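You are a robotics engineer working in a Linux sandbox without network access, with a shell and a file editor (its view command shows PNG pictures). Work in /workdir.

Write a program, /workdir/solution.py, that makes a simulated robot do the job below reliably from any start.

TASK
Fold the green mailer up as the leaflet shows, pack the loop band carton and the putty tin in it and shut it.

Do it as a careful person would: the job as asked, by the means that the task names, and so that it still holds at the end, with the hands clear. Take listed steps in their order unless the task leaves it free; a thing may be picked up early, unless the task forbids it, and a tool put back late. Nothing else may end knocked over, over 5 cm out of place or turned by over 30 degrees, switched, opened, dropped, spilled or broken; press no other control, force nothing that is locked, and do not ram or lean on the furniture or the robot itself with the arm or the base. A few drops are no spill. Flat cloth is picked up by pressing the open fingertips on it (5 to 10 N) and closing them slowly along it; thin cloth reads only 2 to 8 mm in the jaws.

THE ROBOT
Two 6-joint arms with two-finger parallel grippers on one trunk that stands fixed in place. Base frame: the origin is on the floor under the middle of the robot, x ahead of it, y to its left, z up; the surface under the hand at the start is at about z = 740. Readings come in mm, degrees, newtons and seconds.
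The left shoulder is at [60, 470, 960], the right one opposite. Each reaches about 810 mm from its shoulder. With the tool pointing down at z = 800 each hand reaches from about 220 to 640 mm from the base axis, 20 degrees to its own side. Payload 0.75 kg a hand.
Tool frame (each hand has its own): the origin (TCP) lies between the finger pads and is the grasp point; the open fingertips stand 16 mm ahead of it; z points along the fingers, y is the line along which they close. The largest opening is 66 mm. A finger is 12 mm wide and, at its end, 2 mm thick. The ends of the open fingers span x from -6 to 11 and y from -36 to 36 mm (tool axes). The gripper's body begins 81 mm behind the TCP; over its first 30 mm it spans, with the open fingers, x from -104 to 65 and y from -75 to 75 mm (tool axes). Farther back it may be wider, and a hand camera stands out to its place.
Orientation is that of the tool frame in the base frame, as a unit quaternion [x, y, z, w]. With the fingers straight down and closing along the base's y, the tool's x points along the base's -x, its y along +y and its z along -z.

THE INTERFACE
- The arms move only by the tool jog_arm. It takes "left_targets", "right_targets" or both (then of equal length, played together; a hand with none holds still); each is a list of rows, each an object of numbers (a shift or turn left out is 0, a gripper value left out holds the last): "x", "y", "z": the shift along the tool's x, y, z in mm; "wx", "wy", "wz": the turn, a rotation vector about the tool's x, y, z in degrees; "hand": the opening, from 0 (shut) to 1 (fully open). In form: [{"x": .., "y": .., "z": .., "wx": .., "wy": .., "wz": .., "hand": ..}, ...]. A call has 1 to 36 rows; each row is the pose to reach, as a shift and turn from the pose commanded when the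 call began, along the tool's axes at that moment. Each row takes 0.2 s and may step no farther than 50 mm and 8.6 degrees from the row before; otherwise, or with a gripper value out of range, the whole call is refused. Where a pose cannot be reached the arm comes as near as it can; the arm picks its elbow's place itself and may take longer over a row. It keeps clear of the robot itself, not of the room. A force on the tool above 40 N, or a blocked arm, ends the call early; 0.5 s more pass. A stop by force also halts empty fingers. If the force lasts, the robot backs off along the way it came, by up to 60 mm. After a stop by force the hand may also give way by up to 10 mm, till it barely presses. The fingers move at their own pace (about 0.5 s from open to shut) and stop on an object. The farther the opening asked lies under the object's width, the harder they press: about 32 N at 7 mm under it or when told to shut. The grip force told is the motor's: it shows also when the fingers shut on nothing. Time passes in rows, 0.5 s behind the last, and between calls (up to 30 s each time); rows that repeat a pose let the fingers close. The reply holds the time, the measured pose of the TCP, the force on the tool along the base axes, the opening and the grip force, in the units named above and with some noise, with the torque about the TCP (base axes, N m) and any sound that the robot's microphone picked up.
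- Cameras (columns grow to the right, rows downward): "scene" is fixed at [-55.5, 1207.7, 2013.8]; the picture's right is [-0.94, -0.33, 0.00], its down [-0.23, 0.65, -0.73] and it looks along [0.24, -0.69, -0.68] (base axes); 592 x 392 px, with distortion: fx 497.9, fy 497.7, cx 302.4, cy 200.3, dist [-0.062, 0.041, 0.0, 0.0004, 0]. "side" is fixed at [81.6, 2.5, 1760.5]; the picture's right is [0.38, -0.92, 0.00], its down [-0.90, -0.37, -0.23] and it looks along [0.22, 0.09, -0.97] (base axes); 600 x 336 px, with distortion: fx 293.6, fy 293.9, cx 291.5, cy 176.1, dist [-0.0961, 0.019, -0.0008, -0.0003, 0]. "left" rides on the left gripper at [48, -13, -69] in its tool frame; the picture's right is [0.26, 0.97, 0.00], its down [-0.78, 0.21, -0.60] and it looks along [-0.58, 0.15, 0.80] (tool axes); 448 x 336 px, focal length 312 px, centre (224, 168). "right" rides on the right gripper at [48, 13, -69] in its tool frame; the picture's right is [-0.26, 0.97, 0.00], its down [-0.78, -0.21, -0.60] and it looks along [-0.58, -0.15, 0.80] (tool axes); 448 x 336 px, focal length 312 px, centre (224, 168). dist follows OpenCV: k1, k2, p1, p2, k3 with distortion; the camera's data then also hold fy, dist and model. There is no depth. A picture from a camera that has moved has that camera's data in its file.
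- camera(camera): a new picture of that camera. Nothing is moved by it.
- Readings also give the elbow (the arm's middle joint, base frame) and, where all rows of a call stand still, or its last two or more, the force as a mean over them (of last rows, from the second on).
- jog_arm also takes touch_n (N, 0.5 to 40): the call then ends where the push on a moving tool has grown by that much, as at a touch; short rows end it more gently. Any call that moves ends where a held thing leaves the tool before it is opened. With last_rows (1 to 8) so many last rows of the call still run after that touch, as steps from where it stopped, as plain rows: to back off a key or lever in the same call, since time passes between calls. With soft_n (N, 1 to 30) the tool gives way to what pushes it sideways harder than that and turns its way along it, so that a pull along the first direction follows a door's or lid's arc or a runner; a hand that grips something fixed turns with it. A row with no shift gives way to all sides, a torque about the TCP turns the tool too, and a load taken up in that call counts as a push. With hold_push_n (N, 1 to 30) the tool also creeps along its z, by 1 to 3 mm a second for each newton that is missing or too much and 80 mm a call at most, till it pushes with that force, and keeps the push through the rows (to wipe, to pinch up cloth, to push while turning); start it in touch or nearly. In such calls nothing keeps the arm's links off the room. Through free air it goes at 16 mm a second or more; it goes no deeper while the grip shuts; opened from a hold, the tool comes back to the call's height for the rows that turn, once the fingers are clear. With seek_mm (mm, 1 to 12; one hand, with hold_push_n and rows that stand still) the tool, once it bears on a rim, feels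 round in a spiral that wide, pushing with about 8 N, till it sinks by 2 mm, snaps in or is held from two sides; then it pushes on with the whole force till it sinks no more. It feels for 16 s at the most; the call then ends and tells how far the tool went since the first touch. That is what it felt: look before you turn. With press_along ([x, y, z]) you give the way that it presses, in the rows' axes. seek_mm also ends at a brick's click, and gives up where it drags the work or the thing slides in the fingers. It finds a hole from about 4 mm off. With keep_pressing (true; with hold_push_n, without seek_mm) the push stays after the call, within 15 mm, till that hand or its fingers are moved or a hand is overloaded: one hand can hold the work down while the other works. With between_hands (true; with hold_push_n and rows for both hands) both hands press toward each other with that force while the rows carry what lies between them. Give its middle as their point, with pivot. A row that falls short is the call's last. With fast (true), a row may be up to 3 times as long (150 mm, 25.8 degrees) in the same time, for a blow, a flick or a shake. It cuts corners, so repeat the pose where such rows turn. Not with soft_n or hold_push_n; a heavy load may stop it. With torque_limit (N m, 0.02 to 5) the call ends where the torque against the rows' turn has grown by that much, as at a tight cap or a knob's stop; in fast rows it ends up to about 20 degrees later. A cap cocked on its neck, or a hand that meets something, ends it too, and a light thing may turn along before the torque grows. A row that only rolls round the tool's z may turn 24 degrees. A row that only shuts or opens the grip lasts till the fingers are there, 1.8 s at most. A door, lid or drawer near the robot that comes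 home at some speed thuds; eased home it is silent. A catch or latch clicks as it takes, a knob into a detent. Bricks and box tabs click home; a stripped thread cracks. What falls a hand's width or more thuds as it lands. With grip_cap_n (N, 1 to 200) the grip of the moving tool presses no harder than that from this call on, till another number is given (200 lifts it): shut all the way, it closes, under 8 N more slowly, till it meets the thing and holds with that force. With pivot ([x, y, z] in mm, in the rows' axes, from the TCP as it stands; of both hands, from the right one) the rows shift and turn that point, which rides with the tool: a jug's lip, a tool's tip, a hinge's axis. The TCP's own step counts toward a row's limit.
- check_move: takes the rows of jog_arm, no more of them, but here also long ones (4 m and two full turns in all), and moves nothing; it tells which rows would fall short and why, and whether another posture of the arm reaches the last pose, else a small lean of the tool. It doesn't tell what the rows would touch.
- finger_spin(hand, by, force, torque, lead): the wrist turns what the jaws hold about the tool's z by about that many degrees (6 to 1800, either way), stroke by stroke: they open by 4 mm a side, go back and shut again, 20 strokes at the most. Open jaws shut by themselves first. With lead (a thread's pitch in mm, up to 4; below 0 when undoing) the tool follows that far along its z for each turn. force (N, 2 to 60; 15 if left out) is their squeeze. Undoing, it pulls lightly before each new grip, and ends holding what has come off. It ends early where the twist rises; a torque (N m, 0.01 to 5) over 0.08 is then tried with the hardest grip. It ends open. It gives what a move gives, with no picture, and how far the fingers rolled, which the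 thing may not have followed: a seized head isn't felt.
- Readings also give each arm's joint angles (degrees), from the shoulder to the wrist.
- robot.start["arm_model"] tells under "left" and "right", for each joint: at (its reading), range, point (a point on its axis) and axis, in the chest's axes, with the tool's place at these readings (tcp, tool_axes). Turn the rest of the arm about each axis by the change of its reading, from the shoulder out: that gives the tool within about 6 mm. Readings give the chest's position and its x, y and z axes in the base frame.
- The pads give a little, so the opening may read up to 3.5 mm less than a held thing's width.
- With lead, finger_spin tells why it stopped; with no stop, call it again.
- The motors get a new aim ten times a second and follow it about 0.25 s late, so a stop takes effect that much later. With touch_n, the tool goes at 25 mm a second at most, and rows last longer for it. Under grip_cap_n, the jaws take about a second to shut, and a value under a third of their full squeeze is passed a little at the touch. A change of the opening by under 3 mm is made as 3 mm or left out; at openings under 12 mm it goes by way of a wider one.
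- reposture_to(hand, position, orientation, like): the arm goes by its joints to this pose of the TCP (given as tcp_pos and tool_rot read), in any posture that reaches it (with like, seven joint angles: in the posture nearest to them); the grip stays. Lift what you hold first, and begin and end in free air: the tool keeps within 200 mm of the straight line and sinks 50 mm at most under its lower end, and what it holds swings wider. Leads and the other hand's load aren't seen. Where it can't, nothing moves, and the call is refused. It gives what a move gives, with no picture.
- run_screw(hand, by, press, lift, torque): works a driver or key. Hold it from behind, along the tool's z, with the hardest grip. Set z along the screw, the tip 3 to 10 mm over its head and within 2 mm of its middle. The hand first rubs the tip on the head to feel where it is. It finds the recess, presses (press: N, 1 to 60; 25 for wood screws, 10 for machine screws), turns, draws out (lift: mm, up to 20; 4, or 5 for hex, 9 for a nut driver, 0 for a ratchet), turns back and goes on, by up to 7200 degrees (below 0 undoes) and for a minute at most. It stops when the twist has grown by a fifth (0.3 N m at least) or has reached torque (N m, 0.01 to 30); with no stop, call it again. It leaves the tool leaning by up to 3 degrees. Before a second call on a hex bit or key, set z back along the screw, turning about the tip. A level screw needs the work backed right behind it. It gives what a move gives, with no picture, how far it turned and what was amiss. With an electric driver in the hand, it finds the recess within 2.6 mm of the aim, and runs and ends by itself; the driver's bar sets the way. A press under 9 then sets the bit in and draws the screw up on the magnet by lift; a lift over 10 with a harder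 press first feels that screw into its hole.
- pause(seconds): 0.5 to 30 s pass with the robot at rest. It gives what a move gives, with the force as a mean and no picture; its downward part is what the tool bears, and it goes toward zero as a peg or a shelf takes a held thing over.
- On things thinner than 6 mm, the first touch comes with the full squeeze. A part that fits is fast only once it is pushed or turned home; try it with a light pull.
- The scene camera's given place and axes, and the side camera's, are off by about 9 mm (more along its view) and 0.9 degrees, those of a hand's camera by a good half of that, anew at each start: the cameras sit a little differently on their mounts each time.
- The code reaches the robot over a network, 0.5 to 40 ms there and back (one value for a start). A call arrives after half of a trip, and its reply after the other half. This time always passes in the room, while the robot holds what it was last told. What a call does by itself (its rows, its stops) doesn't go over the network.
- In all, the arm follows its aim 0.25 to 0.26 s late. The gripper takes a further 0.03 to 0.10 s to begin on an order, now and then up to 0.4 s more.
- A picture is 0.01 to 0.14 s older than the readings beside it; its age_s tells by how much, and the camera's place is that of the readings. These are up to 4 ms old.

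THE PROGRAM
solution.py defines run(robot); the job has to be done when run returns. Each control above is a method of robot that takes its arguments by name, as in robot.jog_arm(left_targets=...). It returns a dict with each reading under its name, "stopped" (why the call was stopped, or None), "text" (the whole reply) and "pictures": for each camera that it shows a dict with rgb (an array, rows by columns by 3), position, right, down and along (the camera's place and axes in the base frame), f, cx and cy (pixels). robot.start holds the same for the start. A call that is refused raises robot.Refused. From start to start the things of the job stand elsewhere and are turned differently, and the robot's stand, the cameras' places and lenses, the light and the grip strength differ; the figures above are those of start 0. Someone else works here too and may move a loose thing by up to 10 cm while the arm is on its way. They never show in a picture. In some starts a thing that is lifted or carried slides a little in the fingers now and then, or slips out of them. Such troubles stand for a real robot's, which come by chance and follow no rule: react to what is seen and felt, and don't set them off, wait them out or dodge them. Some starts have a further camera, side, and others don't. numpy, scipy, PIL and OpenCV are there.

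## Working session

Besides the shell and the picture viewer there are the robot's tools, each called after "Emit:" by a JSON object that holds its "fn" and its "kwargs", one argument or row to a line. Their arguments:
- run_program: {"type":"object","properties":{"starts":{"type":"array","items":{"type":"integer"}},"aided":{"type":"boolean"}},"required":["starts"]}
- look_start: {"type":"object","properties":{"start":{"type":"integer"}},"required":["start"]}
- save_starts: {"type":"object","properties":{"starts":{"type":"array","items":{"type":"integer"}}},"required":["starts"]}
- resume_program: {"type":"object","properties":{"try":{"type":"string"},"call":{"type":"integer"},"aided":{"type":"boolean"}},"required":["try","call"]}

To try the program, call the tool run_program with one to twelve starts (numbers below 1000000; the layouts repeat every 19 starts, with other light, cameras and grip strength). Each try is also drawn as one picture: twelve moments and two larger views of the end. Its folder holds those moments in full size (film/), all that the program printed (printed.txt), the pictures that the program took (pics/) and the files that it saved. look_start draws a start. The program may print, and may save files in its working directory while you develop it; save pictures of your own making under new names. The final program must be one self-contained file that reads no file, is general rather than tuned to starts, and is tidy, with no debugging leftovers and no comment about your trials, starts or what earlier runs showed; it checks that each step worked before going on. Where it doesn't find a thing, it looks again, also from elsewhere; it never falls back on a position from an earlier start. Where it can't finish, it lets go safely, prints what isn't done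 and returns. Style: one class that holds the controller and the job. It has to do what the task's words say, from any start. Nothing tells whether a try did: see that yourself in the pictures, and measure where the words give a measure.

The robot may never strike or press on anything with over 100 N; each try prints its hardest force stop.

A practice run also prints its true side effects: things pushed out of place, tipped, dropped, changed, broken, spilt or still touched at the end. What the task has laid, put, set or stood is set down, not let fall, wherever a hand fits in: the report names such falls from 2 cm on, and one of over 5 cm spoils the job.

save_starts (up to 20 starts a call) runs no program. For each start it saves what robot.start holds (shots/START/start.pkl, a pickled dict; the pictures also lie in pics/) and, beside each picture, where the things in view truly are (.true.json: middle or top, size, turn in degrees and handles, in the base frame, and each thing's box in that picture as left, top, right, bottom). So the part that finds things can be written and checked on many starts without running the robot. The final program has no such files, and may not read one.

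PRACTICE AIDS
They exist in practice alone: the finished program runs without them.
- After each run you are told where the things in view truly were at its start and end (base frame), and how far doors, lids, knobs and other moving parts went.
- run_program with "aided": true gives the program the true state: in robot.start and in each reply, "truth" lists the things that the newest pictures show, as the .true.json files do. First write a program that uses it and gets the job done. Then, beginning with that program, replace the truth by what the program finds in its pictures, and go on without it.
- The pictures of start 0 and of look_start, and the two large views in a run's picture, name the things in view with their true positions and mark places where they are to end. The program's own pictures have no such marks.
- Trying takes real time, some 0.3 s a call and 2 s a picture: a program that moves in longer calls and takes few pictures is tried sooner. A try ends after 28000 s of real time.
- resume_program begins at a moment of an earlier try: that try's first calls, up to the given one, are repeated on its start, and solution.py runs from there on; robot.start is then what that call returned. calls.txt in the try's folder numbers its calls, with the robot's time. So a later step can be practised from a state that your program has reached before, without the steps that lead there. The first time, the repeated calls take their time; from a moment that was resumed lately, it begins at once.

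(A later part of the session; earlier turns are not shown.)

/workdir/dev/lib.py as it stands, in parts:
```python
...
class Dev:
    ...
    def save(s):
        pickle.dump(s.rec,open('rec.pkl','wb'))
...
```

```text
truly, parts that move: green mailer right wall top turns from 90 (shut) to 0 (open) degrees: 0 at the start, 0 to 98.1 on the way, 90.1 at the end; green mailer right back ear turns from 90 (shut) to 0 (open) degrees: 0 at the start, -66.6 to 150.1 on the way, 89.6 at the end; green mailer right inner wall turns from 90 (shut) to 0 (open) degrees: 0 at the start, 0 to 111.2 on the way, 89.3 at the end; green mailer right outer wall turns from 90 (shut) to 0 (open) degrees: 0 at the start, -0.1 to 90.4 on the way, 89.6 at the end; green mailer left inner wall turns from 90 (shut) to 0 (open) degrees: 0 at the start, 0 to 111.5 on the way, 89.7 at the end; green mailer left wall top turns from 90 (shut) to 0 (open) degrees: 0 at the start, 0 to 91.8 on the way, 89.7 at the end; green mailer left outer wall turns from 90 (shut) to 0 (open) degrees: 0 at the start, -0.1 to 90.4 on the way, 89.6 at the end; green mailer left front ear turns from 90 (shut) to 0 (open) degrees: -0 at the start, -68.1 to 142.1 on the way, 89.5 at the end
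The mailer is folded, packed and shut.

start 129: the program ran to its end; ended at 804 s after 354 calls; force stops 0; side effects: none; picture: runs/071_start129/film.png
truly, at the start (base frame, mm): green mailer middle [256.0, 21.0, 741.0], turned -109.0 degrees; loop band carton middle [217.0, 363.0, 749.0], turned -98.0 degrees; green mailer inside top [260.0, 20.0, 743.0], turned -109.0 degrees; putty tin middle [345.0, -275.0, 749.0], turned -106.0 degrees; green mailer right lid wing middle [396.0, -143.0, 741.0], turned to 0.0 degrees (shut 90.0, open 0.0); green mailer right back ear middle [303.0, -124.0, 741.0], turned to 0.0 degrees (shut 90.0, open 0.0); green mailer left inner wall middle [320.0, 210.0, 741.0], turned to 0.0 degrees (shut 90.0, open 0.0); green mailer left wall top middle [309.0, 177.0, 741.0], turned to 0.0 degrees (shut 90.0, open 0.0); green mailer lid middle [431.0, -38.0, 741.0], turned to -0.0 degrees (shut 90.0, open 0.0); green mailer left outer wall middle [298.0, 144.0, 741.0], turned to 0.0 degrees (shut 90.0, open 0.0); green mailer left back ear middle [382.0, 108.0, 741.0], turned to 0.0 degrees (shut 90.0, open 0.0); green mailer back wall middle [344.0, -9.0, 741.0], turned to -0.0 degrees (shut 90.0, open 0.0); green mailer tuck flap middle [514.0, -66.0, 741.0], turned to -0.0 degrees (shut 90.0, open 0.0); green mailer right outer wall middle [214.0, -102.0, 741.0], turned to 0.0 degrees (shut 90.0, open 0.0); green mailer right wall top middle [203.0, -135.0, 741.0], turned to 0.0 degrees (shut 90.0, open 0.0); green mailer left front ear middle [208.0, 166.0, 741.0], turned to -0.0 degrees (shut 90.0, open 0.0)
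truly, at the end (base frame, mm): green mailer middle [409.0, -7.0, 741.0], turned -91.0 degrees; loop band carton middle [409.0, 30.0, 752.0], turned -1.0 degrees; green mailer inside top [413.0, -7.0, 743.0], turned -91.0 degrees; putty tin middle [399.0, -41.0, 752.0], turned -78.0 degrees; thumb nut middle [400.0, 425.0, 747.0], turned 180.0 degrees; thumb nut middle [400.0, 485.0, 747.0], turned 180.0 degrees; thumb nut middle [460.0, 425.0, 747.0], turned 180.0 degrees; thumb nut middle [460.0, 485.0, 747.0], turned 180.0 degrees; cover rail middle [430.0, 554.0, 744.0], turned 0.0 degrees; cover rail middle [430.0, 610.0, 744.0], turned 0.0 degrees; green mailer right wall top middle [406.0, -102.0, 804.0], turned to 90.7 degrees (shut 90.0, open 0.0); green mailer left wall top middle [411.0, 88.0, 805.0], turned to 89.3 degrees (shut 90.0, open 0.0); green mailer right outer wall middle [406.0, -105.0, 773.0], turned to 89.6 degrees (shut 90.0, open 0.0); green mailer right inner wall middle [407.0, -98.0, 773.0], turned to 88.9 degrees (shut 90.0, open 0.0); green mailer right lid wing middle [407.0, -94.0, 779.0], turned to 88.8 degrees (shut 90.0, open 0.0); green mailer right back ear middle [440.0, -103.0, 771.0], turned to 89.6 degrees (shut 90.0, open 0.0)
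truly, parts that move: green mailer right lid wing turns from 90 (shut) to 0 (open) degrees: 0 at the start, 0 to 93.5 on the way, 88.8 at the end; green mailer right back ear turns from 90 (shut) to 0 (open) degrees: 0 at the start, -64.6 to 147.1 on the way, 89.6 at the end; green mailer left inner wall turns from 90 (shut) to 0 (open) degrees: 0 at the start, 0 to 109.7 on the way, 90.1 at the end; green mailer left wall top turns from 90 (shut) to 0 (open) degrees: 0 at the start, 0 to 98.2 on the way, 89.3 at the end; green mailer lid turns from 90 (shut) to 0 (open) degrees: -0 at the start, -3.1 to 91.1 on the way, 91.1 at the end; green mailer left outer wall turns from 90 (shut) to 0 (open) degrees: 0 at the start, -0.1 to 90.4 on the way, 89.6 at the end; green mailer left back ear turns from 90 (shut) to 0 (open) degrees: 0 at the start, -64.6 to 144.7 on the way, 89.6 at the end; green mailer back wall turns from 90 (shut) to 0 (open) degrees: -0 at the start, -0 to 158 on the way, 91.1 at the end
The mailer is folded, packed and shut.

start 130: the program ran to its end; ended at 790 s after 380 calls; force stops 0; side effects: none; picture: runs/071_start130/film.png
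truly, at the start (base frame, mm): green mailer middle [311.0, -11.0, 741.0], turned -88.0 degrees; loop band carton middle [234.0, 358.0, 749.0], turned -5.0 degrees; green mailer inside top [315.0, -11.0, 743.0], turned -88.0 degrees; putty tin middle [430.0, -255.0, 749.0], turned 87.0 degrees; green mailer right wall top middle [315.0, -176.0, 741.0], turned to 0.0 degrees (shut 90.0, open 0.0); green mailer right inner wall middle [316.0, -210.0, 741.0], turned to 0.0 degrees (shut 90.0, open 0.0); green mailer right back ear middle [406.0, -131.0, 741.0], turned to 0.0 degrees (shut 90.0, open 0.0); green mailer right outer wall middle [314.0, -141.0, 741.0], turned to 0.0 degrees (shut 90.0, open 0.0); green mailer left outer wall middle [307.0, 119.0, 741.0], turned to 0.0 degrees (shut 90.0, open 0.0); green mailer left wall top middle [306.0, 154.0, 741.0], turned to 0.0 degrees (shut 90.0, open 0.0); green mailer left inner wall middle [305.0, 188.0, 741.0], turned to 0.0 degrees (shut 90.0, open 0.0); green mailer right lid wing middle [499.0, -116.0, 741.0], turned to 0.0 degrees (shut 90.0, open 0.0); green mailer left back ear middle [399.0, 114.0, 741.0], turned to 0.0 degrees (shut 90.0, open 0.0); green mailer right front ear middle [222.0, -136.0, 741.0], turned to -0.0 degrees (shut 90.0, open 0.0); green mailer left front ear middle [216.0, 109.0, 741.0], turned to -0.0 degrees (shut 90.0, open 0.0); green mailer back wall middle [404.0, -8.0, 741.0], turned to -0.0 degrees (shut 90.0, open 0.0)
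truly, at the end (base frame, mm): green mailer middle [395.0, 1.0, 741.0], turned -90.0 degrees; loop band carton middle [234.0, 358.0, 749.0], turned -5.0 degrees; green mailer inside top [399.0, 1.0, 743.0], turned -90.0 degrees; putty tin middle [585.0, -267.0, 749.0], turned 87.0 degrees; thumb nut middle [400.0, 425.0, 747.0], turned 180.0 degrees; thumb nut middle [400.0, 485.0, 747.0], turned 180.0 degrees; thumb nut middle [460.0, 425.0, 747.0], turned 180.0 degrees; thumb nut middle [460.0, 485.0, 747.0], turned 180.0 degrees; cover rail middle [430.0, 554.0, 744.0], turned 0.0 degrees; green mailer left inner wall middle [395.0, 200.0, 742.0], turned to -0.1 degrees (shut 90.0, open 0.0); green mailer right inner wall middle [395.0, -150.0, 781.0], turned to 63.4 degrees (shut 90.0, open 0.0); green mailer left lid wing middle [470.0, 112.0, 865.0], turned to -3.7 degrees (shut 90.0, open 0.0); cover rail middle [430.0, 610.0, 744.0], turned 0.0 degrees; green mailer right lid wing middle [468.0, -109.0, 865.0], turned to 0.7 degrees (shut 90.0, open 0.0); green mailer right wall top middle [395.0, -162.0, 750.0], turned to 47.3 degrees (shut 90.0, open 0.0); green mailer left wall top middle [395.0, 166.0, 742.0], turned to -0.1 degrees (shut 90.0, open 0.0)
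truly, parts that move: green mailer right wall top turns from 90 (shut) to 0 (open) degrees: 0 at the start, 0 to 94.7 on the way, 47.3 at the end; green mailer right inner wall turns from 90 (shut) to 0 (open) degrees: 0 at the start, 0 to 110.5 on the way, 63.4 at the end; green mailer right back ear turns from 90 (shut) to 0 (open) degrees: 0 at the start, -61.7 to 149.5 on the way, 80.7 at the end; green mailer right outer wall turns from 90 (shut) to 0 (open) degrees: 0 at the start, -0.1 to 90.4 on the way, 5.2 at the end; green mailer left outer wall turns from 90 (shut) to 0 (open) degrees: 0 at the start, 0 to 0.8 on the way, 0.3 at the end; green mailer left wall top turns from 90 (shut) to 0 (open) degrees: 0 at the start, -0.1 to 0 on the way, -0.1 at the end; green mailer left inner wall turns from 90 (shut) to 0 (open) degrees: 0 at the start, -0.1 to 0 on the way, -0.1 at the end; green mailer right lid wing turns from 90 (shut) to 0 (open) degrees: 0 at the start, 0 to 1.2 on the way, 0.7 at the end
Stopped: the right side is not rolled in. Not done: fold the right ears in and roll the right side in; roll the left side in; pack the carton and the tin; shut the lid; take the hands away.

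start 131: the program ran to its end; ended at 898 s after 411 calls; force stops 0; side effects: none; picture: runs/071_start131/film.png
truly, at the start (base frame, mm): green mailer middle [337.0, 22.0, 741.0], turned -129.0 degrees; loop band carton middle [335.0, 343.0, 749.0], turned -140.0 degrees; green mailer inside top [341.0, 20.0, 743.0], turned -129.0 degrees; putty tin middle [423.0, -277.0, 749.0], turned -29.0 degrees; green mailer left front ear middle [343.0, 175.0, 741.0], turned to -0.0 degrees (shut 90.0, open 0.0); green mailer left outer wall middle [419.0, 124.0, 741.0], turned to 0.0 degrees (shut 90.0, open 0.0); green mailer left wall top middle [441.0, 151.0, 741.0], turned to 0.0 degrees (shut 90.0, open 0.0); green mailer left inner wall middle [462.0, 177.0, 741.0], turned to 0.0 degrees (shut 90.0, open 0.0); green mailer front wall middle [265.0, 80.0, 741.0], turned to 0.0 degrees (shut 90.0, open 0.0); green mailer left back ear middle [486.0, 60.0, 741.0], turned to 0.0 degrees (shut 90.0, open 0.0); green mailer right outer wall middle [256.0, -79.0, 741.0], turned to 0.0 degrees (shut 90.0, open 0.0); green mailer right wall top middle [234.0, -106.0, 741.0], turned to 0.0 degrees (shut 90.0, open 0.0); green mailer right back ear middle [332.0, -131.0, 741.0], turned to 0.0 degrees (shut 90.0, open 0.0); green mailer right inner wall middle [213.0, -133.0, 741.0], turned to 0.0 degrees (shut 90.0, open 0.0); green mailer right front ear middle [189.0, -16.0, 741.0], turned to -0.0 degrees (shut 90.0, open 0.0); green mailer back wall middle [410.0, -36.0, 741.0], turned to -0.0 degrees (shut 90.0, open 0.0)
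truly, at the end (base frame, mm): green mailer middle [410.0, 1.0, 741.0], turned -90.0 degrees; loop band carton middle [411.0, 37.0, 752.0], turned 0.0 degrees; green mailer inside top [414.0, 1.0, 743.0], turned -90.0 degrees; putty tin middle [399.0, -33.0, 752.0], turned -29.0 degrees; thumb nut middle [450.0, 475.0, 747.0], turned 180.0 degrees; thumb nut middle [450.0, 535.0, 747.0], turned 180.0 degrees; thumb nut middle [510.0, 475.0, 747.0], turned 180.0 degrees; thumb nut middle [510.0, 535.0, 747.0], turned 180.0 degrees; cover rail middle [480.0, 604.0, 744.0], turned 0.0 degrees; green mailer right wall top middle [409.0, -94.0, 804.0], turned to 90.6 degrees (shut 90.0, open 0.0); green mailer left wall top middle [410.0, 97.0, 805.0], turned to 90.0 degrees (shut 90.0, open 0.0); green mailer left front ear middle [376.0, 97.0, 772.0], turned to 89.5 degrees (shut 90.0, open 0.0); green mailer right front ear middle [375.0, -93.0, 772.0], turned to 89.5 degrees (shut 90.0, open 0.0); green mailer right outer wall middle [409.0, -97.0, 773.0], turned to 89.6 degrees (shut 90.0, open 0.0); green mailer left outer wall middle [410.0, 100.0, 773.0], turned to 89.6 degrees (shut 90.0, open 0.0); cover rail middle [480.0, 660.0, 744.0], turned 0.0 degrees
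truly, parts that move: green mailer left front ear turns from 90 (shut) to 0 (open) degrees: -0 at the start, -65.8 to 143.4 on the way, 89.5 at the end; green mailer left outer wall turns from 90 (shut) to 0 (open) degrees: 0 at the start, -0.1 to 90.4 on the way, 89.6 at the end; green mailer left wall top turns from 90 (shut) to 0 (open) degrees: 0 at the start, 0 to 97.8 on the way, 90 at the end; green mailer left inner wall turns from 90 (shut) to 0 (open) degrees: 0 at the start, 0 to 111.1 on the way, 89.4 at the end; green mailer front wall turns from 90 (shut) to 0 (open) degrees: 0 at the start, 0 to 157.1 on the way, 89.2 at the end; green mailer left back ear turns from 90 (shut) to 0 (open) degrees: 0 at the start, -57.8 to 144 on the way, 89.6 at the end; green mailer right outer wall turns from 90 (shut) to 0 (open) degrees: 0 at the start, -0.1 to 90.4 on the way, 89.6 at the end; green mailer right wall top turns from 90 (shut) to 0 (open) degrees: 0 at the start, 0 to 96.4 on the way, 90.6 at the end
The mailer is folded, packed and shut.

start 132: the program ran to its end; ended at 838 s after 390 calls; force stops 0; side effects: none; picture: runs/071_start132/film.png
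truly, at the start (base frame, mm): green mailer middle [324.0, -86.0, 741.0], turned -78.0 degrees; loop band carton middle [348.0, 343.0, 749.0], turned 99.0 degrees; green mailer inside top [327.0, -85.0, 743.0], turned -78.0 degrees; putty tin middle [562.0, -261.0, 749.0], turned -169.0 degrees; green mailer left wall top middle [289.0, 76.0, 741.0], turned to 0.0 degrees (shut 90.0, open 0.0); green mailer left inner wall middle [282.0, 109.0, 741.0], turned to 0.0 degrees (shut 90.0, open 0.0); green mailer left back ear middle [388.0, 53.0, 741.0], turned to 0.0 degrees (shut 90.0, open 0.0); green mailer left outer wall middle [297.0, 42.0, 741.0], turned to 0.0 degrees (shut 90.0, open 0.0); green mailer left lid wing middle [482.0, 61.0, 741.0], turned to 0.0 degrees (shut 90.0, open 0.0); green mailer left front ear middle [209.0, 15.0, 741.0], turned to -0.0 degrees (shut 90.0, open 0.0); green mailer back wall middle [415.0, -66.0, 741.0], turned to -0.0 degrees (shut 90.0, open 0.0); green mailer right outer wall middle [350.0, -213.0, 741.0], turned to 0.0 degrees (shut 90.0, open 0.0); green mailer right wall top middle [358.0, -247.0, 741.0], turned to 0.0 degrees (shut 90.0, open 0.0); green mailer right inner wall middle [365.0, -280.0, 741.0], turned to 0.0 degrees (shut 90.0, open 0.0); green mailer right back ear middle [439.0, -186.0, 741.0], turned to 0.0 degrees (shut 90.0, open 0.0); green mailer right front ear middle [259.0, -224.0, 741.0], turned to -0.0 degrees (shut 90.0, open 0.0)
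truly, at the end (base frame, mm): green mailer middle [410.0, -2.0, 741.0], turned -89.0 degrees; loop band carton middle [408.0, 35.0, 752.0], turned 2.0 degrees; green mailer inside top [414.0, -1.0, 743.0], turned -89.0 degrees; putty tin middle [400.0, -36.0, 752.0], turned -137.0 degrees; thumb nut middle [450.0, 375.0, 747.0], turned 180.0 degrees; thumb nut middle [450.0, 435.0, 747.0], turned 180.0 degrees; thumb nut middle [510.0, 375.0, 747.0], turned 180.0 degrees; thumb nut middle [510.0, 435.0, 747.0], turned 180.0 degrees; cover rail middle [480.0, 504.0, 744.0], turned 0.0 degrees; cover rail middle [480.0, 560.0, 744.0], turned 0.0 degrees; green mailer right wall top middle [412.0, -97.0, 804.0], turned to 91.5 degrees (shut 90.0, open 0.0); green mailer left wall top middle [408.0, 94.0, 805.0], turned to 90.1 degrees (shut 90.0, open 0.0); green mailer right front ear middle [378.0, -97.0, 772.0], turned to 89.5 degrees (shut 90.0, open 0.0); green mailer right outer wall middle [412.0, -100.0, 773.0], turned to 89.6 degrees (shut 90.0, open 0.0); green mailer left outer wall middle [408.0, 97.0, 773.0], turned to 89.6 degrees (shut 90.0, open 0.0); green mailer left front ear middle [374.0, 93.0, 772.0], turned to 89.5 degrees (shut 90.0, open 0.0)
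truly, parts that move: green mailer left wall top turns from 90 (shut) to 0 (open) degrees: 0 at the start, -0.1 to 97.6 on the way, 90.1 at the end; green mailer left inner wall turns from 90 (shut) to 0 (open) degrees: 0 at the start, 0 to 110.3 on the way, 89.3 at the end; green mailer left back ear turns from 90 (shut) to 0 (open) degrees: 0 at the start, -63.5 to 140.8 on the way, 89.6 at the end; green mailer left outer wall turns from 90 (shut) to 0 (open) degrees: 0 at the start, -0.1 to 90.4 on the way, 89.6 at the end; green mailer left lid wing turns from 90 (shut) to 0 (open) degrees: 0 at the start, -29.3 to 93.1 on the way, 89 at the end; green mailer left front ear turns from 90 (shut) to 0 (open) degrees: -0 at the start, -65.1 to 142.6 on the way, 89.5 at the end; green mailer back wall turns from 90 (shut) to 0 (open) degrees: -0 at the start, -0 to 157.6 on the way, 91.1 at the end; green mailer right outer wall turns from 90 (shut) to 0 (open) degrees: 0 at the start, -0.1 to 90.4 on the way, 89.6 at the end
The mailer is folded, packed and shut.

start 205: the program ran to its end; ended at 820 s after 372 calls; force stops 0; side effects: none; picture: runs/071_start205/film.png
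truly, at the start (base frame, mm): green mailer middle [256.0, 21.0, 741.0], turned -109.0 degrees; loop band carton middle [217.0, 363.0, 749.0], turned -98.0 degrees; green mailer inside top [260.0, 20.0, 743.0], turned -109.0 degrees; putty tin middle [345.0, -275.0, 749.0], turned -106.0 degrees; green mailer right back ear middle [303.0, -124.0, 741.0], turned to 0.0 degrees (shut 90.0, open 0.0); green mailer right lid wing middle [396.0, -143.0, 741.0], turned to 0.0 degrees (shut 90.0, open 0.0); green mailer back wall middle [344.0, -9.0, 741.0], turned to -0.0 degrees (shut 90.0, open 0.0); green mailer right outer wall middle [214.0, -102.0, 741.0], turned to 0.0 degrees (shut 90.0, open 0.0); green mailer right wall top middle [203.0, -135.0, 741.0], turned to 0.0 degrees (shut 90.0, open 0.0); green mailer lid middle [431.0, -38.0, 741.0], turned to -0.0 degrees (shut 90.0, open 0.0); green mailer left wall top middle [309.0, 177.0, 741.0], turned to 0.0 degrees (shut 90.0, open 0.0); green mailer left outer wall middle [298.0, 144.0, 741.0], turned to 0.0 degrees (shut 90.0, open 0.0); green mailer right inner wall middle [192.0, -167.0, 741.0], turned to 0.0 degrees (shut 90.0, open 0.0); green mailer left inner wall middle [320.0, 210.0, 741.0], turned to 0.0 degrees (shut 90.0, open 0.0); green mailer left back ear middle [382.0, 108.0, 741.0], turned to 0.0 degrees (shut 90.0, open 0.0); green mailer left front ear middle [208.0, 166.0, 741.0], turned to -0.0 degrees (shut 90.0, open 0.0)
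truly, at the end (base frame, mm): green mailer middle [409.0, -5.0, 741.0], turned -93.0 degrees; loop band carton middle [411.0, 33.0, 752.0], turned -2.0 degrees; green mailer inside top [413.0, -6.0, 743.0], turned -93.0 degrees; putty tin middle [398.0, -39.0, 752.0], turned -109.0 degrees; thumb nut middle [400.0, 425.0, 747.0], turned 180.0 degrees; thumb nut middle [400.0, 485.0, 747.0], turned 180.0 degrees; thumb nut middle [460.0, 425.0, 747.0], turned 180.0 degrees; cover rail middle [430.0, 554.0, 744.0], turned 0.0 degrees; cover rail middle [430.0, 610.0, 744.0], turned 0.0 degrees; green mailer right wall top middle [404.0, -100.0, 804.0], turned to 91.5 degrees (shut 90.0, open 0.0); green mailer left wall top middle [414.0, 90.0, 804.0], turned to 90.9 degrees (shut 90.0, open 0.0); green mailer right outer wall middle [404.0, -104.0, 773.0], turned to 89.6 degrees (shut 90.0, open 0.0); green mailer right inner wall middle [404.0, -97.0, 773.0], turned to 87.8 degrees (shut 90.0, open 0.0); green mailer right lid wing middle [405.0, -93.0, 779.0], turned to 89.0 degrees (shut 90.0, open 0.0); green mailer left front ear middle [379.0, 91.0, 772.0], turned to 89.5 degrees (shut 90.0, open 0.0); green mailer right back ear middle [437.0, -102.0, 771.0], turned to 89.6 degrees (shut 90.0, open 0.0)
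truly, parts that move: green mailer right back ear turns from 90 (shut) to 0 (open) degrees: 0 at the start, -55.4 to 150.4 on the way, 89.6 at the end; green mailer right lid wing turns from 90 (shut) to 0 (open) degrees: 0 at the start, 0 to 93.5 on the way, 89 at the end; green mailer back wall turns from 90 (shut) to 0 (open) degrees: -0 at the start, -0 to 155.2 on the way, 91 at the end; green mailer right outer wall turns from 90 (shut) to 0 (open) degrees: 0 at the start, -0.1 to 90.4 on the way, 89.6 at the end; green mailer right wall top turns from 90 (shut) to 0 (open) degrees: 0 at the start, 0 to 98 on the way, 91.5 at the end; green mailer lid turns from 90 (shut) to 0 (open) degrees: -0 at the start, -1.5 to 91.2 on the way, 91.2 at the end; green mailer left wall top turns from 90 (shut) to 0 (open) degrees: 0 at the start, 0 to 98.3 on the way, 90.9 at the end; green mailer left outer wall turns from 90 (shut) to 0 (open) degrees: 0 at the start, -0.1 to 90.4 on the way, 89.6 at the end
The mailer is folded, packed and shut.

start 224: the program ran to its end; ended at 824 s after 374 calls; force stops 0; side effects: none; picture: runs/071_start224/film.png
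truly, at the start (base frame, mm): green mailer middle [256.0, 21.0, 741.0], turned -109.0 degrees; loop band carton middle [217.0, 363.0, 749.0], turned -98.0 degrees; green mailer inside top [260.0, 20.0, 743.0], turned -109.0 degrees; putty tin middle [345.0, -275.0, 749.0], turned -106.0 degrees; green mailer right back ear middle [303.0, -124.0, 741.0], turned to 0.0 degrees (shut 90.0, open 0.0); green mailer right lid wing middle [396.0, -143.0, 741.0], turned to 0.0 degrees (shut 90.0, open 0.0); green mailer back wall middle [344.0, -9.0, 741.0], turned to -0.0 degrees (shut 90.0, open 0.0); thumb nut middle [460.0, 425.0, 747.0], turned 180.0 degrees; green mailer lid middle [431.0, -38.0, 741.0], turned to -0.0 degrees (shut 90.0, open 0.0); thumb nut middle [400.0, 425.0, 747.0], turned 180.0 degrees; green mailer right outer wall middle [214.0, -102.0, 741.0], turned to 0.0 degrees (shut 90.0, open 0.0); green mailer right wall top middle [203.0, -135.0, 741.0], turned to 0.0 degrees (shut 90.0, open 0.0); green mailer right inner wall middle [192.0, -167.0, 741.0], turned to 0.0 degrees (shut 90.0, open 0.0); green mailer left inner wall middle [320.0, 210.0, 741.0], turned to 0.0 degrees (shut 90.0, open 0.0); thumb nut middle [460.0, 485.0, 747.0], turned 180.0 degrees; thumb nut middle [400.0, 485.0, 747.0], turned 180.0 degrees
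truly, at the end (base frame, mm): green mailer middle [409.0, 4.0, 741.0], turned -90.0 degrees; loop band carton middle [412.0, 40.0, 752.0], turned 178.0 degrees; green mailer inside top [413.0, 4.0, 743.0], turned -90.0 degrees; putty tin middle [400.0, -31.0, 752.0], turned -77.0 degrees; thumb nut middle [400.0, 425.0, 747.0], turned 180.0 degrees; thumb nut middle [400.0, 485.0, 747.0], turned 180.0 degrees; thumb nut middle [460.0, 425.0, 747.0], turned 180.0 degrees; thumb nut middle [460.0, 485.0, 747.0], turned 180.0 degrees; cover rail middle [430.0, 554.0, 744.0], turned 0.0 degrees; cover rail middle [430.0, 610.0, 744.0], turned 0.0 degrees; green mailer left wall top middle [409.0, 99.0, 805.0], turned to 90.0 degrees (shut 90.0, open 0.0); green mailer right wall top middle [410.0, -92.0, 804.0], turned to 91.6 degrees (shut 90.0, open 0.0); green mailer left front ear middle [374.0, 98.0, 772.0], turned to 89.5 degrees (shut 90.0, open 0.0); green mailer left outer wall middle [409.0, 102.0, 773.0], turned to 89.6 degrees (shut 90.0, open 0.0); green mailer right outer wall middle [410.0, -95.0, 773.0], turned to 89.6 degrees (shut 90.0, open 0.0); green mailer left inner wall middle [409.0, 95.0, 773.0], turned to 89.3 degrees (shut 90.0, open 0.0)
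truly, parts that move: green mailer right back ear turns from 90 (shut) to 0 (open) degrees: 0 at the start, -63 to 144.5 on the way, 89.5 at the end; green mailer right lid wing turns from 90 (shut) to 0 (open) degrees: 0 at the start, 0 to 93.5 on the way, 88.8 at the end; green mailer back wall turns from 90 (shut) to 0 (open) degrees: -0 at the start, -0 to 157.5 on the way, 90.7 at the end; green mailer lid turns from 90 (shut) to 0 (open) degrees: -0 at the start, -2.8 to 91.5 on the way, 91.5 at the end; green mailer right outer wall turns from 90 (shut) to 0 (open) degrees: 0 at the start, -0.1 to 90.4 on the way, 89.6 at the end; green mailer right wall top turns from 90 (shut) to 0 (open) degrees: 0 at the start, 0 to 98.4 on the way, 91.6 at the end; green mailer right inner wall turns from 90 (shut) to 0 (open) degrees: 0 at the start, 0 to 111.1 on the way, 88 at the end; green mailer left inner wall turns from 90 (shut) to 0 (open) degrees: 0 at the start, 0 to 111.2 on the way, 89.3 at the end
The mailer is folded, packed and shut.

start 235: the program ran to its end; ended at 786 s after 394 calls; force stops 3, the hardest at 40 N; side effects: none; picture: runs/071_start235/film.png
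truly, at the start (base frame, mm): green mailer middle [256.0, 30.0, 741.0], turned -66.0 degrees; loop band carton middle [318.0, 348.0, 749.0], turned 154.0 degrees; green mailer inside top [260.0, 31.0, 743.0], turned -66.0 degrees; putty tin middle [349.0, -255.0, 749.0], turned 149.0 degrees; green mailer right outer wall middle [310.0, -89.0, 741.0], turned to 0.0 degrees (shut 90.0, open 0.0); green mailer right wall top middle [324.0, -121.0, 741.0], turned to 0.0 degrees (shut 90.0, open 0.0); green mailer right front ear middle [223.0, -120.0, 741.0], turned to -0.0 degrees (shut 90.0, open 0.0); green mailer left lid wing middle [380.0, 207.0, 741.0], turned to 0.0 degrees (shut 90.0, open 0.0); green mailer right inner wall middle [338.0, -152.0, 741.0], turned to 0.0 degrees (shut 90.0, open 0.0); green mailer left back ear middle [289.0, 179.0, 741.0], turned to 0.0 degrees (shut 90.0, open 0.0); green mailer right back ear middle [390.0, -44.0, 741.0], turned to 0.0 degrees (shut 90.0, open 0.0); green mailer front wall middle [172.0, -8.0, 741.0], turned to 0.0 degrees (shut 90.0, open 0.0); green mailer lid middle [424.0, 106.0, 741.0], turned to -0.0 degrees (shut 90.0, open 0.0); green mailer back wall middle [341.0, 68.0, 741.0], turned to -0.0 degrees (shut 90.0, open 0.0); green mailer tuck flap middle [504.0, 142.0, 741.0], turned to -0.0 degrees (shut 90.0, open 0.0); green mailer left outer wall middle [203.0, 148.0, 741.0], turned to 0.0 degrees (shut 90.0, open 0.0)
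truly, at the end (base frame, mm): green mailer middle [402.0, -11.0, 741.0], turned -93.0 degrees; loop band carton middle [286.0, 421.0, 749.0], turned 180.0 degrees; green mailer inside top [406.0, -11.0, 743.0], turned -93.0 degrees; putty tin middle [274.0, -328.0, 749.0], turned 149.0 degrees; thumb nut middle [400.0, 425.0, 747.0], turned 180.0 degrees; thumb nut middle [400.0, 485.0, 747.0], turned 180.0 degrees; thumb nut middle [460.0, 425.0, 747.0], turned 180.0 degrees; thumb nut middle [460.0, 485.0, 747.0], turned 180.0 degrees; cover rail middle [430.0, 554.0, 744.0], turned 0.0 degrees; green mailer right lid wing middle [458.0, -125.0, 865.0], turned to 0.6 degrees (shut 90.0, open 0.0); cover rail middle [430.0, 610.0, 744.0], turned 0.0 degrees; green mailer left wall top middle [410.0, 135.0, 787.0], turned to 47.1 degrees (shut 90.0, open 0.0); green mailer left lid wing middle [472.0, 96.0, 865.0], turned to -2.2 degrees (shut 90.0, open 0.0); green mailer left inner wall middle [409.0, 107.0, 805.0], turned to 62.7 degrees (shut 90.0, open 0.0); green mailer right wall top middle [397.0, -106.0, 805.0], turned to 89.7 degrees (shut 90.0, open 0.0); green mailer right outer wall middle [396.0, -109.0, 773.0], turned to 89.6 degrees (shut 90.0, open 0.0)
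truly, parts that move: green mailer right outer wall turns from 90 (shut) to 0 (open) degrees: 0 at the start, -0.1 to 90.4 on the way, 89.6 at the end; green mailer right wall top turns from 90 (shut) to 0 (open) degrees: 0 at the start, 0 to 98.1 on the way, 89.7 at the end; green mailer right front ear turns from 90 (shut) to 0 (open) degrees: -0 at the start, -68.3 to 139.7 on the way, 89.5 at the end; green mailer left lid wing turns from 90 (shut) to 0 (open) degrees: 0 at the start, -27.5 to 43.7 on the way, -2.2 at the end; green mailer right inner wall turns from 90 (shut) to 0 (open) degrees: 0 at the start, 0 to 111.3 on the way, 89.7 at the end; green mailer left back ear turns from 90 (shut) to 0 (open) degrees: 0 at the start, -60.5 to 144.2 on the way, 85.7 at the end; green mailer right back ear turns from 90 (shut) to 0 (open) degrees: 0 at the start, -60.5 to 148.2 on the way, 89.5 at the end; green mailer front wall turns from 90 (shut) to 0 (open) degrees: 0 at the start, 0 to 157.9 on the way, 88.7 at the end
Stopped: the left side is not rolled in. Not done: roll the left side in; pack the carton and the tin; shut the lid; take the hands away.

start 254: the program ran to its end; ended at 815 s after 370 calls; force stops 0; side effects: none; picture: runs/071_start254/film.png
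truly, at the start (base frame, mm): green mailer middle [256.0, 30.0, 741.0], turned -66.0 degrees; loop band carton middle [317.0, 348.0, 749.0], turned 154.0 degrees; green mailer inside top [260.0, 32.0, 743.0], turned -66.0 degrees; putty tin middle [349.0, -255.0, 749.0], turned 149.0 degrees; green mailer left lid wing middle [380.0, 207.0, 741.0], turned to 0.0 degrees (shut 90.0, open 0.0); thumb nut middle [400.0, 425.0, 747.0], turned -180.0 degrees; thumb nut middle [460.0, 425.0, 747.0], turned -180.0 degrees; green mailer left back ear middle [289.0, 179.0, 741.0], turned to 0.0 degrees (shut 90.0, open 0.0); green mailer tuck flap middle [504.0, 142.0, 741.0], turned to -0.0 degrees (shut 90.0, open 0.0); thumb nut middle [400.0, 485.0, 747.0], turned -180.0 degrees; green mailer lid middle [424.0, 106.0, 741.0], turned to -0.0 degrees (shut 90.0, open 0.0); thumb nut middle [460.0, 485.0, 747.0], turned -180.0 degrees; green mailer right outer wall middle [310.0, -89.0, 741.0], turned to 0.0 degrees (shut 90.0, open 0.0); green mailer right wall top middle [324.0, -120.0, 741.0], turned to 0.0 degrees (shut 90.0, open 0.0); green mailer right front ear middle [223.0, -119.0, 741.0], turned to -0.0 degrees (shut 90.0, open 0.0); green mailer right back ear middle [390.0, -44.0, 741.0], turned to 0.0 degrees (shut 90.0, open 0.0)
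truly, at the end (base frame, mm): green mailer middle [395.0, -8.0, 741.0], turned -91.0 degrees; loop band carton middle [398.0, 32.0, 752.0], turned 0.0 degrees; green mailer inside top [399.0, -8.0, 743.0], turned -91.0 degrees; putty tin middle [383.0, -44.0, 752.0], turned 119.0 degrees; thumb nut middle [400.0, 425.0, 747.0], turned -180.0 degrees; thumb nut middle [400.0, 485.0, 747.0], turned -180.0 degrees; thumb nut middle [460.0, 425.0, 747.0], turned -180.0 degrees; thumb nut middle [460.0, 485.0, 747.0], turned -180.0 degrees; cover rail middle [430.0, 554.0, 744.0], turned 0.0 degrees; cover rail middle [430.0, 610.0, 744.0], turned 0.0 degrees; green mailer right wall top middle [394.0, -103.0, 805.0], turned to 89.9 degrees (shut 90.0, open 0.0); green mailer left wall top middle [397.0, 87.0, 805.0], turned to 90.1 degrees (shut 90.0, open 0.0); green mailer right outer wall middle [394.0, -106.0, 773.0], turned to 89.6 degrees (shut 90.0, open 0.0); green mailer right front ear middle [359.0, -102.0, 772.0], turned to 89.5 degrees (shut 90.0, open 0.0); green mailer right inner wall middle [394.0, -99.0, 774.0], turned to 89.6 degrees (shut 90.0, open 0.0); green mailer right lid wing middle [394.0, -95.0, 779.0], turned to 88.8 degrees (shut 90.0, open 0.0)
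truly, parts that move: green mailer left lid wing turns from 90 (shut) to 0 (open) degrees: 0 at the start, -28 to 93.8 on the way, 89 at the end; green mailer left back ear turns from 90 (shut) to 0 (open) degrees: 0 at the start, -56.2 to 143.8 on the way, 89.6 at the end; green mailer tuck flap turns from 90 (shut) to 0 (open) degrees: -0 at the start, -0 to 122.8 on the way, 88.6 at the end; green mailer lid turns from 90 (shut) to 0 (open) degrees: -0 at the start, -1.4 to 91 on the way, 91 at the end; green mailer right outer wall turns from 90 (shut) to 0 (open) degrees: 0 at the start, -0.1 to 90.4 on the way, 89.6 at the end; green mailer right wall top turns from 90 (shut) to 0 (open) degrees: 0 at the start, 0 to 97.9 on the way, 89.9 at the end; green mailer right front ear turns from 90 (shut) to 0 (open) degrees: -0 at the start, -64.7 to 140.8 on the way, 89.5 at the end; green mailer right back ear turns from 90 (shut) to 0 (open) degrees: 0 at the start, -56.2 to 146 on the way, 89.6 at the end
The mailer is folded, packed and shut.

start 273: the program ran to its end; ended at 899 s after 424 calls; force stops 0; side effects: none; picture: runs/071_start273/film.png
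truly, at the start (base frame, mm): green mailer middle [256.0, 30.0, 741.0], turned -66.0 degrees; loop band carton middle [317.0, 348.0, 749.0], turned 154.0 degrees; green mailer inside top [260.0, 32.0, 743.0], turned -66.0 degrees; putty tin middle [349.0, -255.0, 749.0], turned 149.0 degrees; green mailer left lid wing middle [380.0, 207.0, 741.0], turned to 0.0 degrees (shut 90.0, open 0.0); green mailer left back ear middle [289.0, 179.0, 741.0], turned to 0.0 degrees (shut 90.0, open 0.0); green mailer right outer wall middle [310.0, -89.0, 741.0], turned to 0.0 degrees (shut 90.0, open 0.0); green mailer lid middle [424.0, 106.0, 741.0], turned to -0.0 degrees (shut 90.0, open 0.0); green mailer right front ear middle [223.0, -119.0, 741.0], turned to -0.0 degrees (shut 90.0, open 0.0); green mailer right wall top middle [324.0, -120.0, 741.0], turned to 0.0 degrees (shut 90.0, open 0.0); green mailer tuck flap middle [504.0, 142.0, 741.0], turned to -0.0 degrees (shut 90.0, open 0.0); thumb nut middle [400.0, 425.0, 747.0], turned -180.0 degrees; green mailer right inner wall middle [338.0, -152.0, 741.0], turned to 0.0 degrees (shut 90.0, open 0.0); green mailer front wall middle [172.0, -8.0, 741.0], turned to 0.0 degrees (shut 90.0, open 0.0); green mailer back wall middle [341.0, 68.0, 741.0], turned to -0.0 degrees (shut 90.0, open 0.0); green mailer right back ear middle [390.0, -44.0, 741.0], turned to 0.0 degrees (shut 90.0, open 0.0)
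truly, at the end (base frame, mm): green mailer middle [403.0, -7.0, 741.0], turned -92.0 degrees; loop band carton middle [406.0, 29.0, 752.0], turned -2.0 degrees; green mailer inside top [407.0, -7.0, 743.0], turned -92.0 degrees; putty tin middle [393.0, -41.0, 752.0], turned 148.0 degrees; thumb nut middle [400.0, 425.0, 747.0], turned -180.0 degrees; thumb nut middle [400.0, 485.0, 747.0], turned -180.0 degrees; thumb nut middle [460.0, 425.0, 747.0], turned -180.0 degrees; thumb nut middle [460.0, 485.0, 747.0], turned -180.0 degrees; cover rail middle [430.0, 554.0, 744.0], turned 0.0 degrees; cover rail middle [430.0, 610.0, 744.0], turned 0.0 degrees; green mailer right wall top middle [400.0, -102.0, 804.0], turned to 91.0 degrees (shut 90.0, open 0.0); green mailer left wall top middle [407.0, 88.0, 805.0], turned to 90.2 degrees (shut 90.0, open 0.0); green mailer right front ear middle [366.0, -101.0, 772.0], turned to 89.5 degrees (shut 90.0, open 0.0); green mailer right outer wall middle [400.0, -105.0, 773.0], turned to 89.6 degrees (shut 90.0, open 0.0); green mailer right inner wall middle [400.0, -98.0, 773.0], turned to 89.1 degrees (shut 90.0, open 0.0); green mailer right lid wing middle [401.0, -94.0, 779.0], turned to 88.2 degrees (shut 90.0, open 0.0)
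truly, parts that move: green mailer left lid wing turns from 90 (shut) to 0 (open) degrees: 0 at the start, -27.8 to 93.6 on the way, 89 at the end; green mailer left back ear turns from 90 (shut) to 0 (open) degrees: 0 at the start, -60.2 to 143.4 on the way, 89.6 at the end; green mailer right outer wall turns from 90 (shut) to 0 (open) degrees: 0 at the start, -0.1 to 90.4 on the way, 89.6 at the end; green mailer lid turns from 90 (shut) to 0 (open) degrees: -0 at the start, -2.4 to 91.5 on the way, 91.5 at the end; green mailer right front ear turns from 90 (shut) to 0 (open) degrees: -0 at the start, -69.4 to 141.1 on the way, 89.5 at the end; green mailer right wall top turns from 90 (shut) to 0 (open) degrees: 0 at the start, 0 to 97.7 on the way, 91 at the end; green mailer tuck flap turns from 90 (shut) to 0 (open) degrees: -0 at the start, -0.4 to 120.8 on the way, 88.1 at the end; green mailer right inner wall turns from 90 (shut) to 0 (open) degrees: 0 at the start, 0 to 110.8 on the way, 89.1 at the end
The mailer is folded, packed and shut.
```

```bash
cd /workdir; cat dev/mont.py | head -30; ls runs/071_start130/pics/*.png | xargs -n1 basename | tr '\n' ' '; echo; ls runs/071_start235/pics/*.png | xargs -n1 basename | tr '\n' ' '; echo; grep -n "reposture\|pause" runs/071_start130/calls.txt | tr '\n' ';'; echo; grep -n "reposture\|pause" runs/071_start235/calls.txt | tr '\n' ';'; cat dev/h.py dev/job.py
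```

```text
import sys,pickle,cv2,numpy as np,glob
# mont.py run [n n n] : montage of the recorded pictures
def load(run):
    run=str(run); n,_,st=run.partition(':'); g=sorted(glob.glob(f'/workdir/runs/{int(n):03d}_start{st or "*"}'))[0]
    f=glob.glob(g+'/**/rec.pkl',recursive=True)[0]
    return pickle.load(open(f,'rb'))
if __name__=='__main__':
    a=sys.argv[1:]; sc=1.0; cols=3; out='a'
    o=[x for x in a if '=' in x]; a=[x for x in a if '=' not in x]; cams=None; crop=None
    for x in o:
        k,v=x.split('=')
        if k=='s': sc=float(v)
        if k=='c': cols=int(v)
        if k=='o': out=v
        if k=='cam': cams=v.split(',')
        if k=='crop': crop=[int(t) for t in v.split(',')]
    rec=load(a[0]); ns=[]
    for x in a[1:]:
        if '-' in x: p,q=x.split('-'); ns+=list(range(int(p),int(q)+1))
        else: ns.append(int(x))
    ims=[]
    for r in rec:
        if r['kind']=='cam' and (not ns or r['n'] in ns) and (not cams or r['cam'] in cams):
            im=r['reply']['pictures'][r['cam']]['rgb'][:,:,::-1]
            if r['cam'] in('left','right'): im=im[::-1,::-1]
            if crop: im=im[crop[1]:crop[3],crop[0]:crop[2]]
            im=cv2.resize(im,None,fx=sc,fy=sc,interpolation=cv2.INTER_CUBIC if sc>1 else cv2.INTER_AREA).copy()
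            cv2.putText(im,f"{r['n']} {r['cam']} {r['tag']}",(4,16),0,0.55,(0,0,255),2); ims.append(im)
    H=max(i.shape[0] for i in ims); W=max(i.shape[1] for i in ims); cols=min(cols,len(ims))
    M=np.zeros((H*((len(ims)+cols-1)//cols),W*cols,3),np.uint8)
000_left.png 000_right.png 000_scene.png 000_side.png 004_scene.png 005_side.png 007_left.png 010_left.png 012_left.png 015_left.png 017_left.png 020_left.png 022_left.png 025_left.png 029_right.png 031_right.png 034_right.png 036_right.png 039_right.png 041_right.png 044_right.png 046_right.png 050_left.png 053_right.png 055_right.png 058_right.png 061_right.png 075_right.png 077_left.png 078_right.png 087_left.png 088_right.png 147_left.png 148_right.png 189_left.png 190_right.png 199_left.png 216_left.png 220_left.png 221_right.png 229_right.png 245_right.png 281_left.png 282_right.png 290_right.png 308_left.png 309_right.png 318_right.png 359_left.png 360_right.png 369_right.png 422_left.png 423_right.png 
000_left.png 000_right.png 000_scene.png 000_side.png 004_scene.png 005_side.png 007_left.png 010_left.png 012_left.png 015_left.png 017_left.png 020_left.png 022_left.png 025_left.png 029_right.png 031_right.png 034_right.png 036_right.png 039_right.png 041_right.png 044_right.png 046_right.png 050_left.png 053_left.png 055_left.png 057_left.png 060_left.png 062_left.png 070_left.png 077_left.png 080_right.png 082_right.png 085_right.png 088_right.png 102_right.png 104_right.png 106_right.png 109_right.png 111_right.png 114_right.png 127_right.png 129_right.png 131_left.png 132_right.png 141_left.png 142_right.png 187_left.png 188_right.png 201_left.png 202_right.png 238_left.png 239_right.png 248_left.png 264_left.png 268_left.png 269_right.png 277_right.png 293_right.png 327_left.png 328_right.png 336_left.png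 366_left.png 367_right.png 375_left.png 389_left.png 390_right.png 399_left.png 413_left.png 414_right.png 423_left.png 437_left.png 438_right.png 
1:1 0.8 s reposture_to;2:2 1.5 s reposture_to;110:110 202.0 s pause;151:151 289.3 s pause;169:169 334.0 s pause;175:175 358.8 s pause;195:195 407.7 s pause;201:201 432.5 s pause;374:374 781.0 s reposture_to;375:375 781.8 s reposture_to;
1:1 0.7 s reposture_to;2:2 1.4 s reposture_to;145:145 253.4 s pause;157:157 278.6 s reposture_to;158:158 279.3 s reposture_to;159:159 280.0 s reposture_to;160:160 280.7 s reposture_to;195:195 356.9 s pause;213:213 401.1 s pause;219:219 425.8 s pause;239:239 474.7 s pause;245:245 499.3 s pause;331:331 678.6 s reposture_to;332:332 679.3 s reposture_to;333:333 680.0 s reposture_to;354:354 720.1 s reposture_to;355:355 720.8 s reposture_to;356:356 721.5 s reposture_to;377:377 760.9 s reposture_to;378:378 761.6 s reposture_to;379:379 762.3 s reposture_to;388:388 777.3 s reposture_to;389:389 778.0 s reposture_to;TN={'front':'FW','back':'BW','lid':'L','flap':'TF'}
for _h in HANDS:
    for _a,_b in (('front ear','FE'),('back ear','BE'),('wall','OW'),('rim','WT'),('lining','IW'),('wing','LW')): TN[_h+' '+_a]=_h[0].upper()+_b
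def sync(d):
    d.shot('side'); d.note('sync',d.tbox-d.box,d.tsum()); d.box=d.tbox.copy(); d.angles={k:d.ta.get(v,0.) for k,v in TN.items()}
def wait(d,s): d.reading=d.robot.pause(seconds=s); d.note('waited',d.tsum())
def _located(s,ranges,share):
    s.tsum(); off=s.__dict__.get('off',0)
    s.note('LOC',fmt(s.box),'d',fmt(s.box-s.tbox-off,1) if s.tbox is not None else '','sh',share,' '.join(f"{TN[k]}={s.angles[k]:.0f}({s.ta.get(TN[k],0):.0f})" for k in s.angles if k in ranges or abs(s.angles[k]-s.ta.get(TN[k],0))>5))
Dev.located=_located
def start(d,run,name):
    d.clicks=0; d.restore(run,name); d.loud=False
    if not isinstance(d.__dict__.get('angles'),dict) or 'front' not in d.angles: d.angles=dict.fromkeys(TN,0.)
_mr=MailerPacker.motor_rows
def _motor_rows(s,hand,poses):
    worst=min((min(g for g in card_gap(s,p,s.angles) if g[1]!='finger') for p in poses[::2]+poses[-1:]))
    hh=min(hand_gap(p,s.aim[OTHER[hand]]) for p in poses[-1:])
    if worst[0]<2 and s.loud: s.note('  CLASH',hand,*worst)
    return _mr(s,hand,poses)


_ts=Dev.tsum
def _tsum(s):
    t=_ts(s); return ' '.join(w for w in t.split() if ':' not in w or abs(float(w.split(':')[1]))>2)
Dev.tsum=_tsum
def _tsum2(s):
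    t=_ts(s); return ' '.join(w for w in t.split() if ':' not in w or w.split(':')[0] not in s.__dict__.get('hide',()) and abs(float(w.split(':')[1]))>2)
Dev.tsum=_tsum2
def _titem(s,item):
    for x in s.truth or []:
        if x['name']==item.name: return 'T '+fmt(x['centre'])+' y%d t%d'%(x['yaw'],x.get('tilt',0))
    return ''
Dev.titem=_titem
NAMES='cal aside back front ears right left packed shut end'.split()
def main(d):
    d.hide=(); first=0
    if RESUME: start(d,*RESUME); first=NAMES.index(RESUME[1])+1
    for name,(_,step) in list(zip(NAMES,d.stages()))[first:]:
        d.tag=name
        try: step()
        except Failed as t:
            d.note('GAVE UP',t); d.give_up(); return
        d.snap(name)
        if name=='cal': d.tsum(); d.off=0 if d.tbox is None else d.box-d.tbox
        if name==STOP: break
```

```bash
cd /workdir; cat > dev/pm.py <<'E'
import sys,glob
from PIL import Image,ImageDraw
n,st=sys.argv[1].split(':'); r=glob.glob(f'/workdir/runs/{int(n):03d}_start{st}')[0]
a,b=map(int,sys.argv[2].split('-')); cols=int(sys.argv[3]) if len(sys.argv)>3 else 4
fs=[f for f in sorted(glob.glob(r+'/pics/*.png')) if a<=int(f.split('/')[-1][:3])<=b]
W,H=448,336; M=Image.new('RGB',(W*cols,H*((len(fs)+cols-1)//cols)))
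for k,f in enumerate(fs):
    im=Image.open(f).convert('RGB').resize((W,H)).rotate(180); ImageDraw.Draw(im).text((3,3),f.split('/')[-1],fill=(255,0,0)); M.paste(im,((k%cols)*W,(k//cols)*H))
M.save('/workdir/dev/'+(sys.argv[4] if len(sys.argv)>4 else 'a')+'.png')
E
python3 dev/pm.py 71:130 229-430 4 a; python3 dev/pm.py 71:235 327-440 4 b
```

```text
(no output)
```

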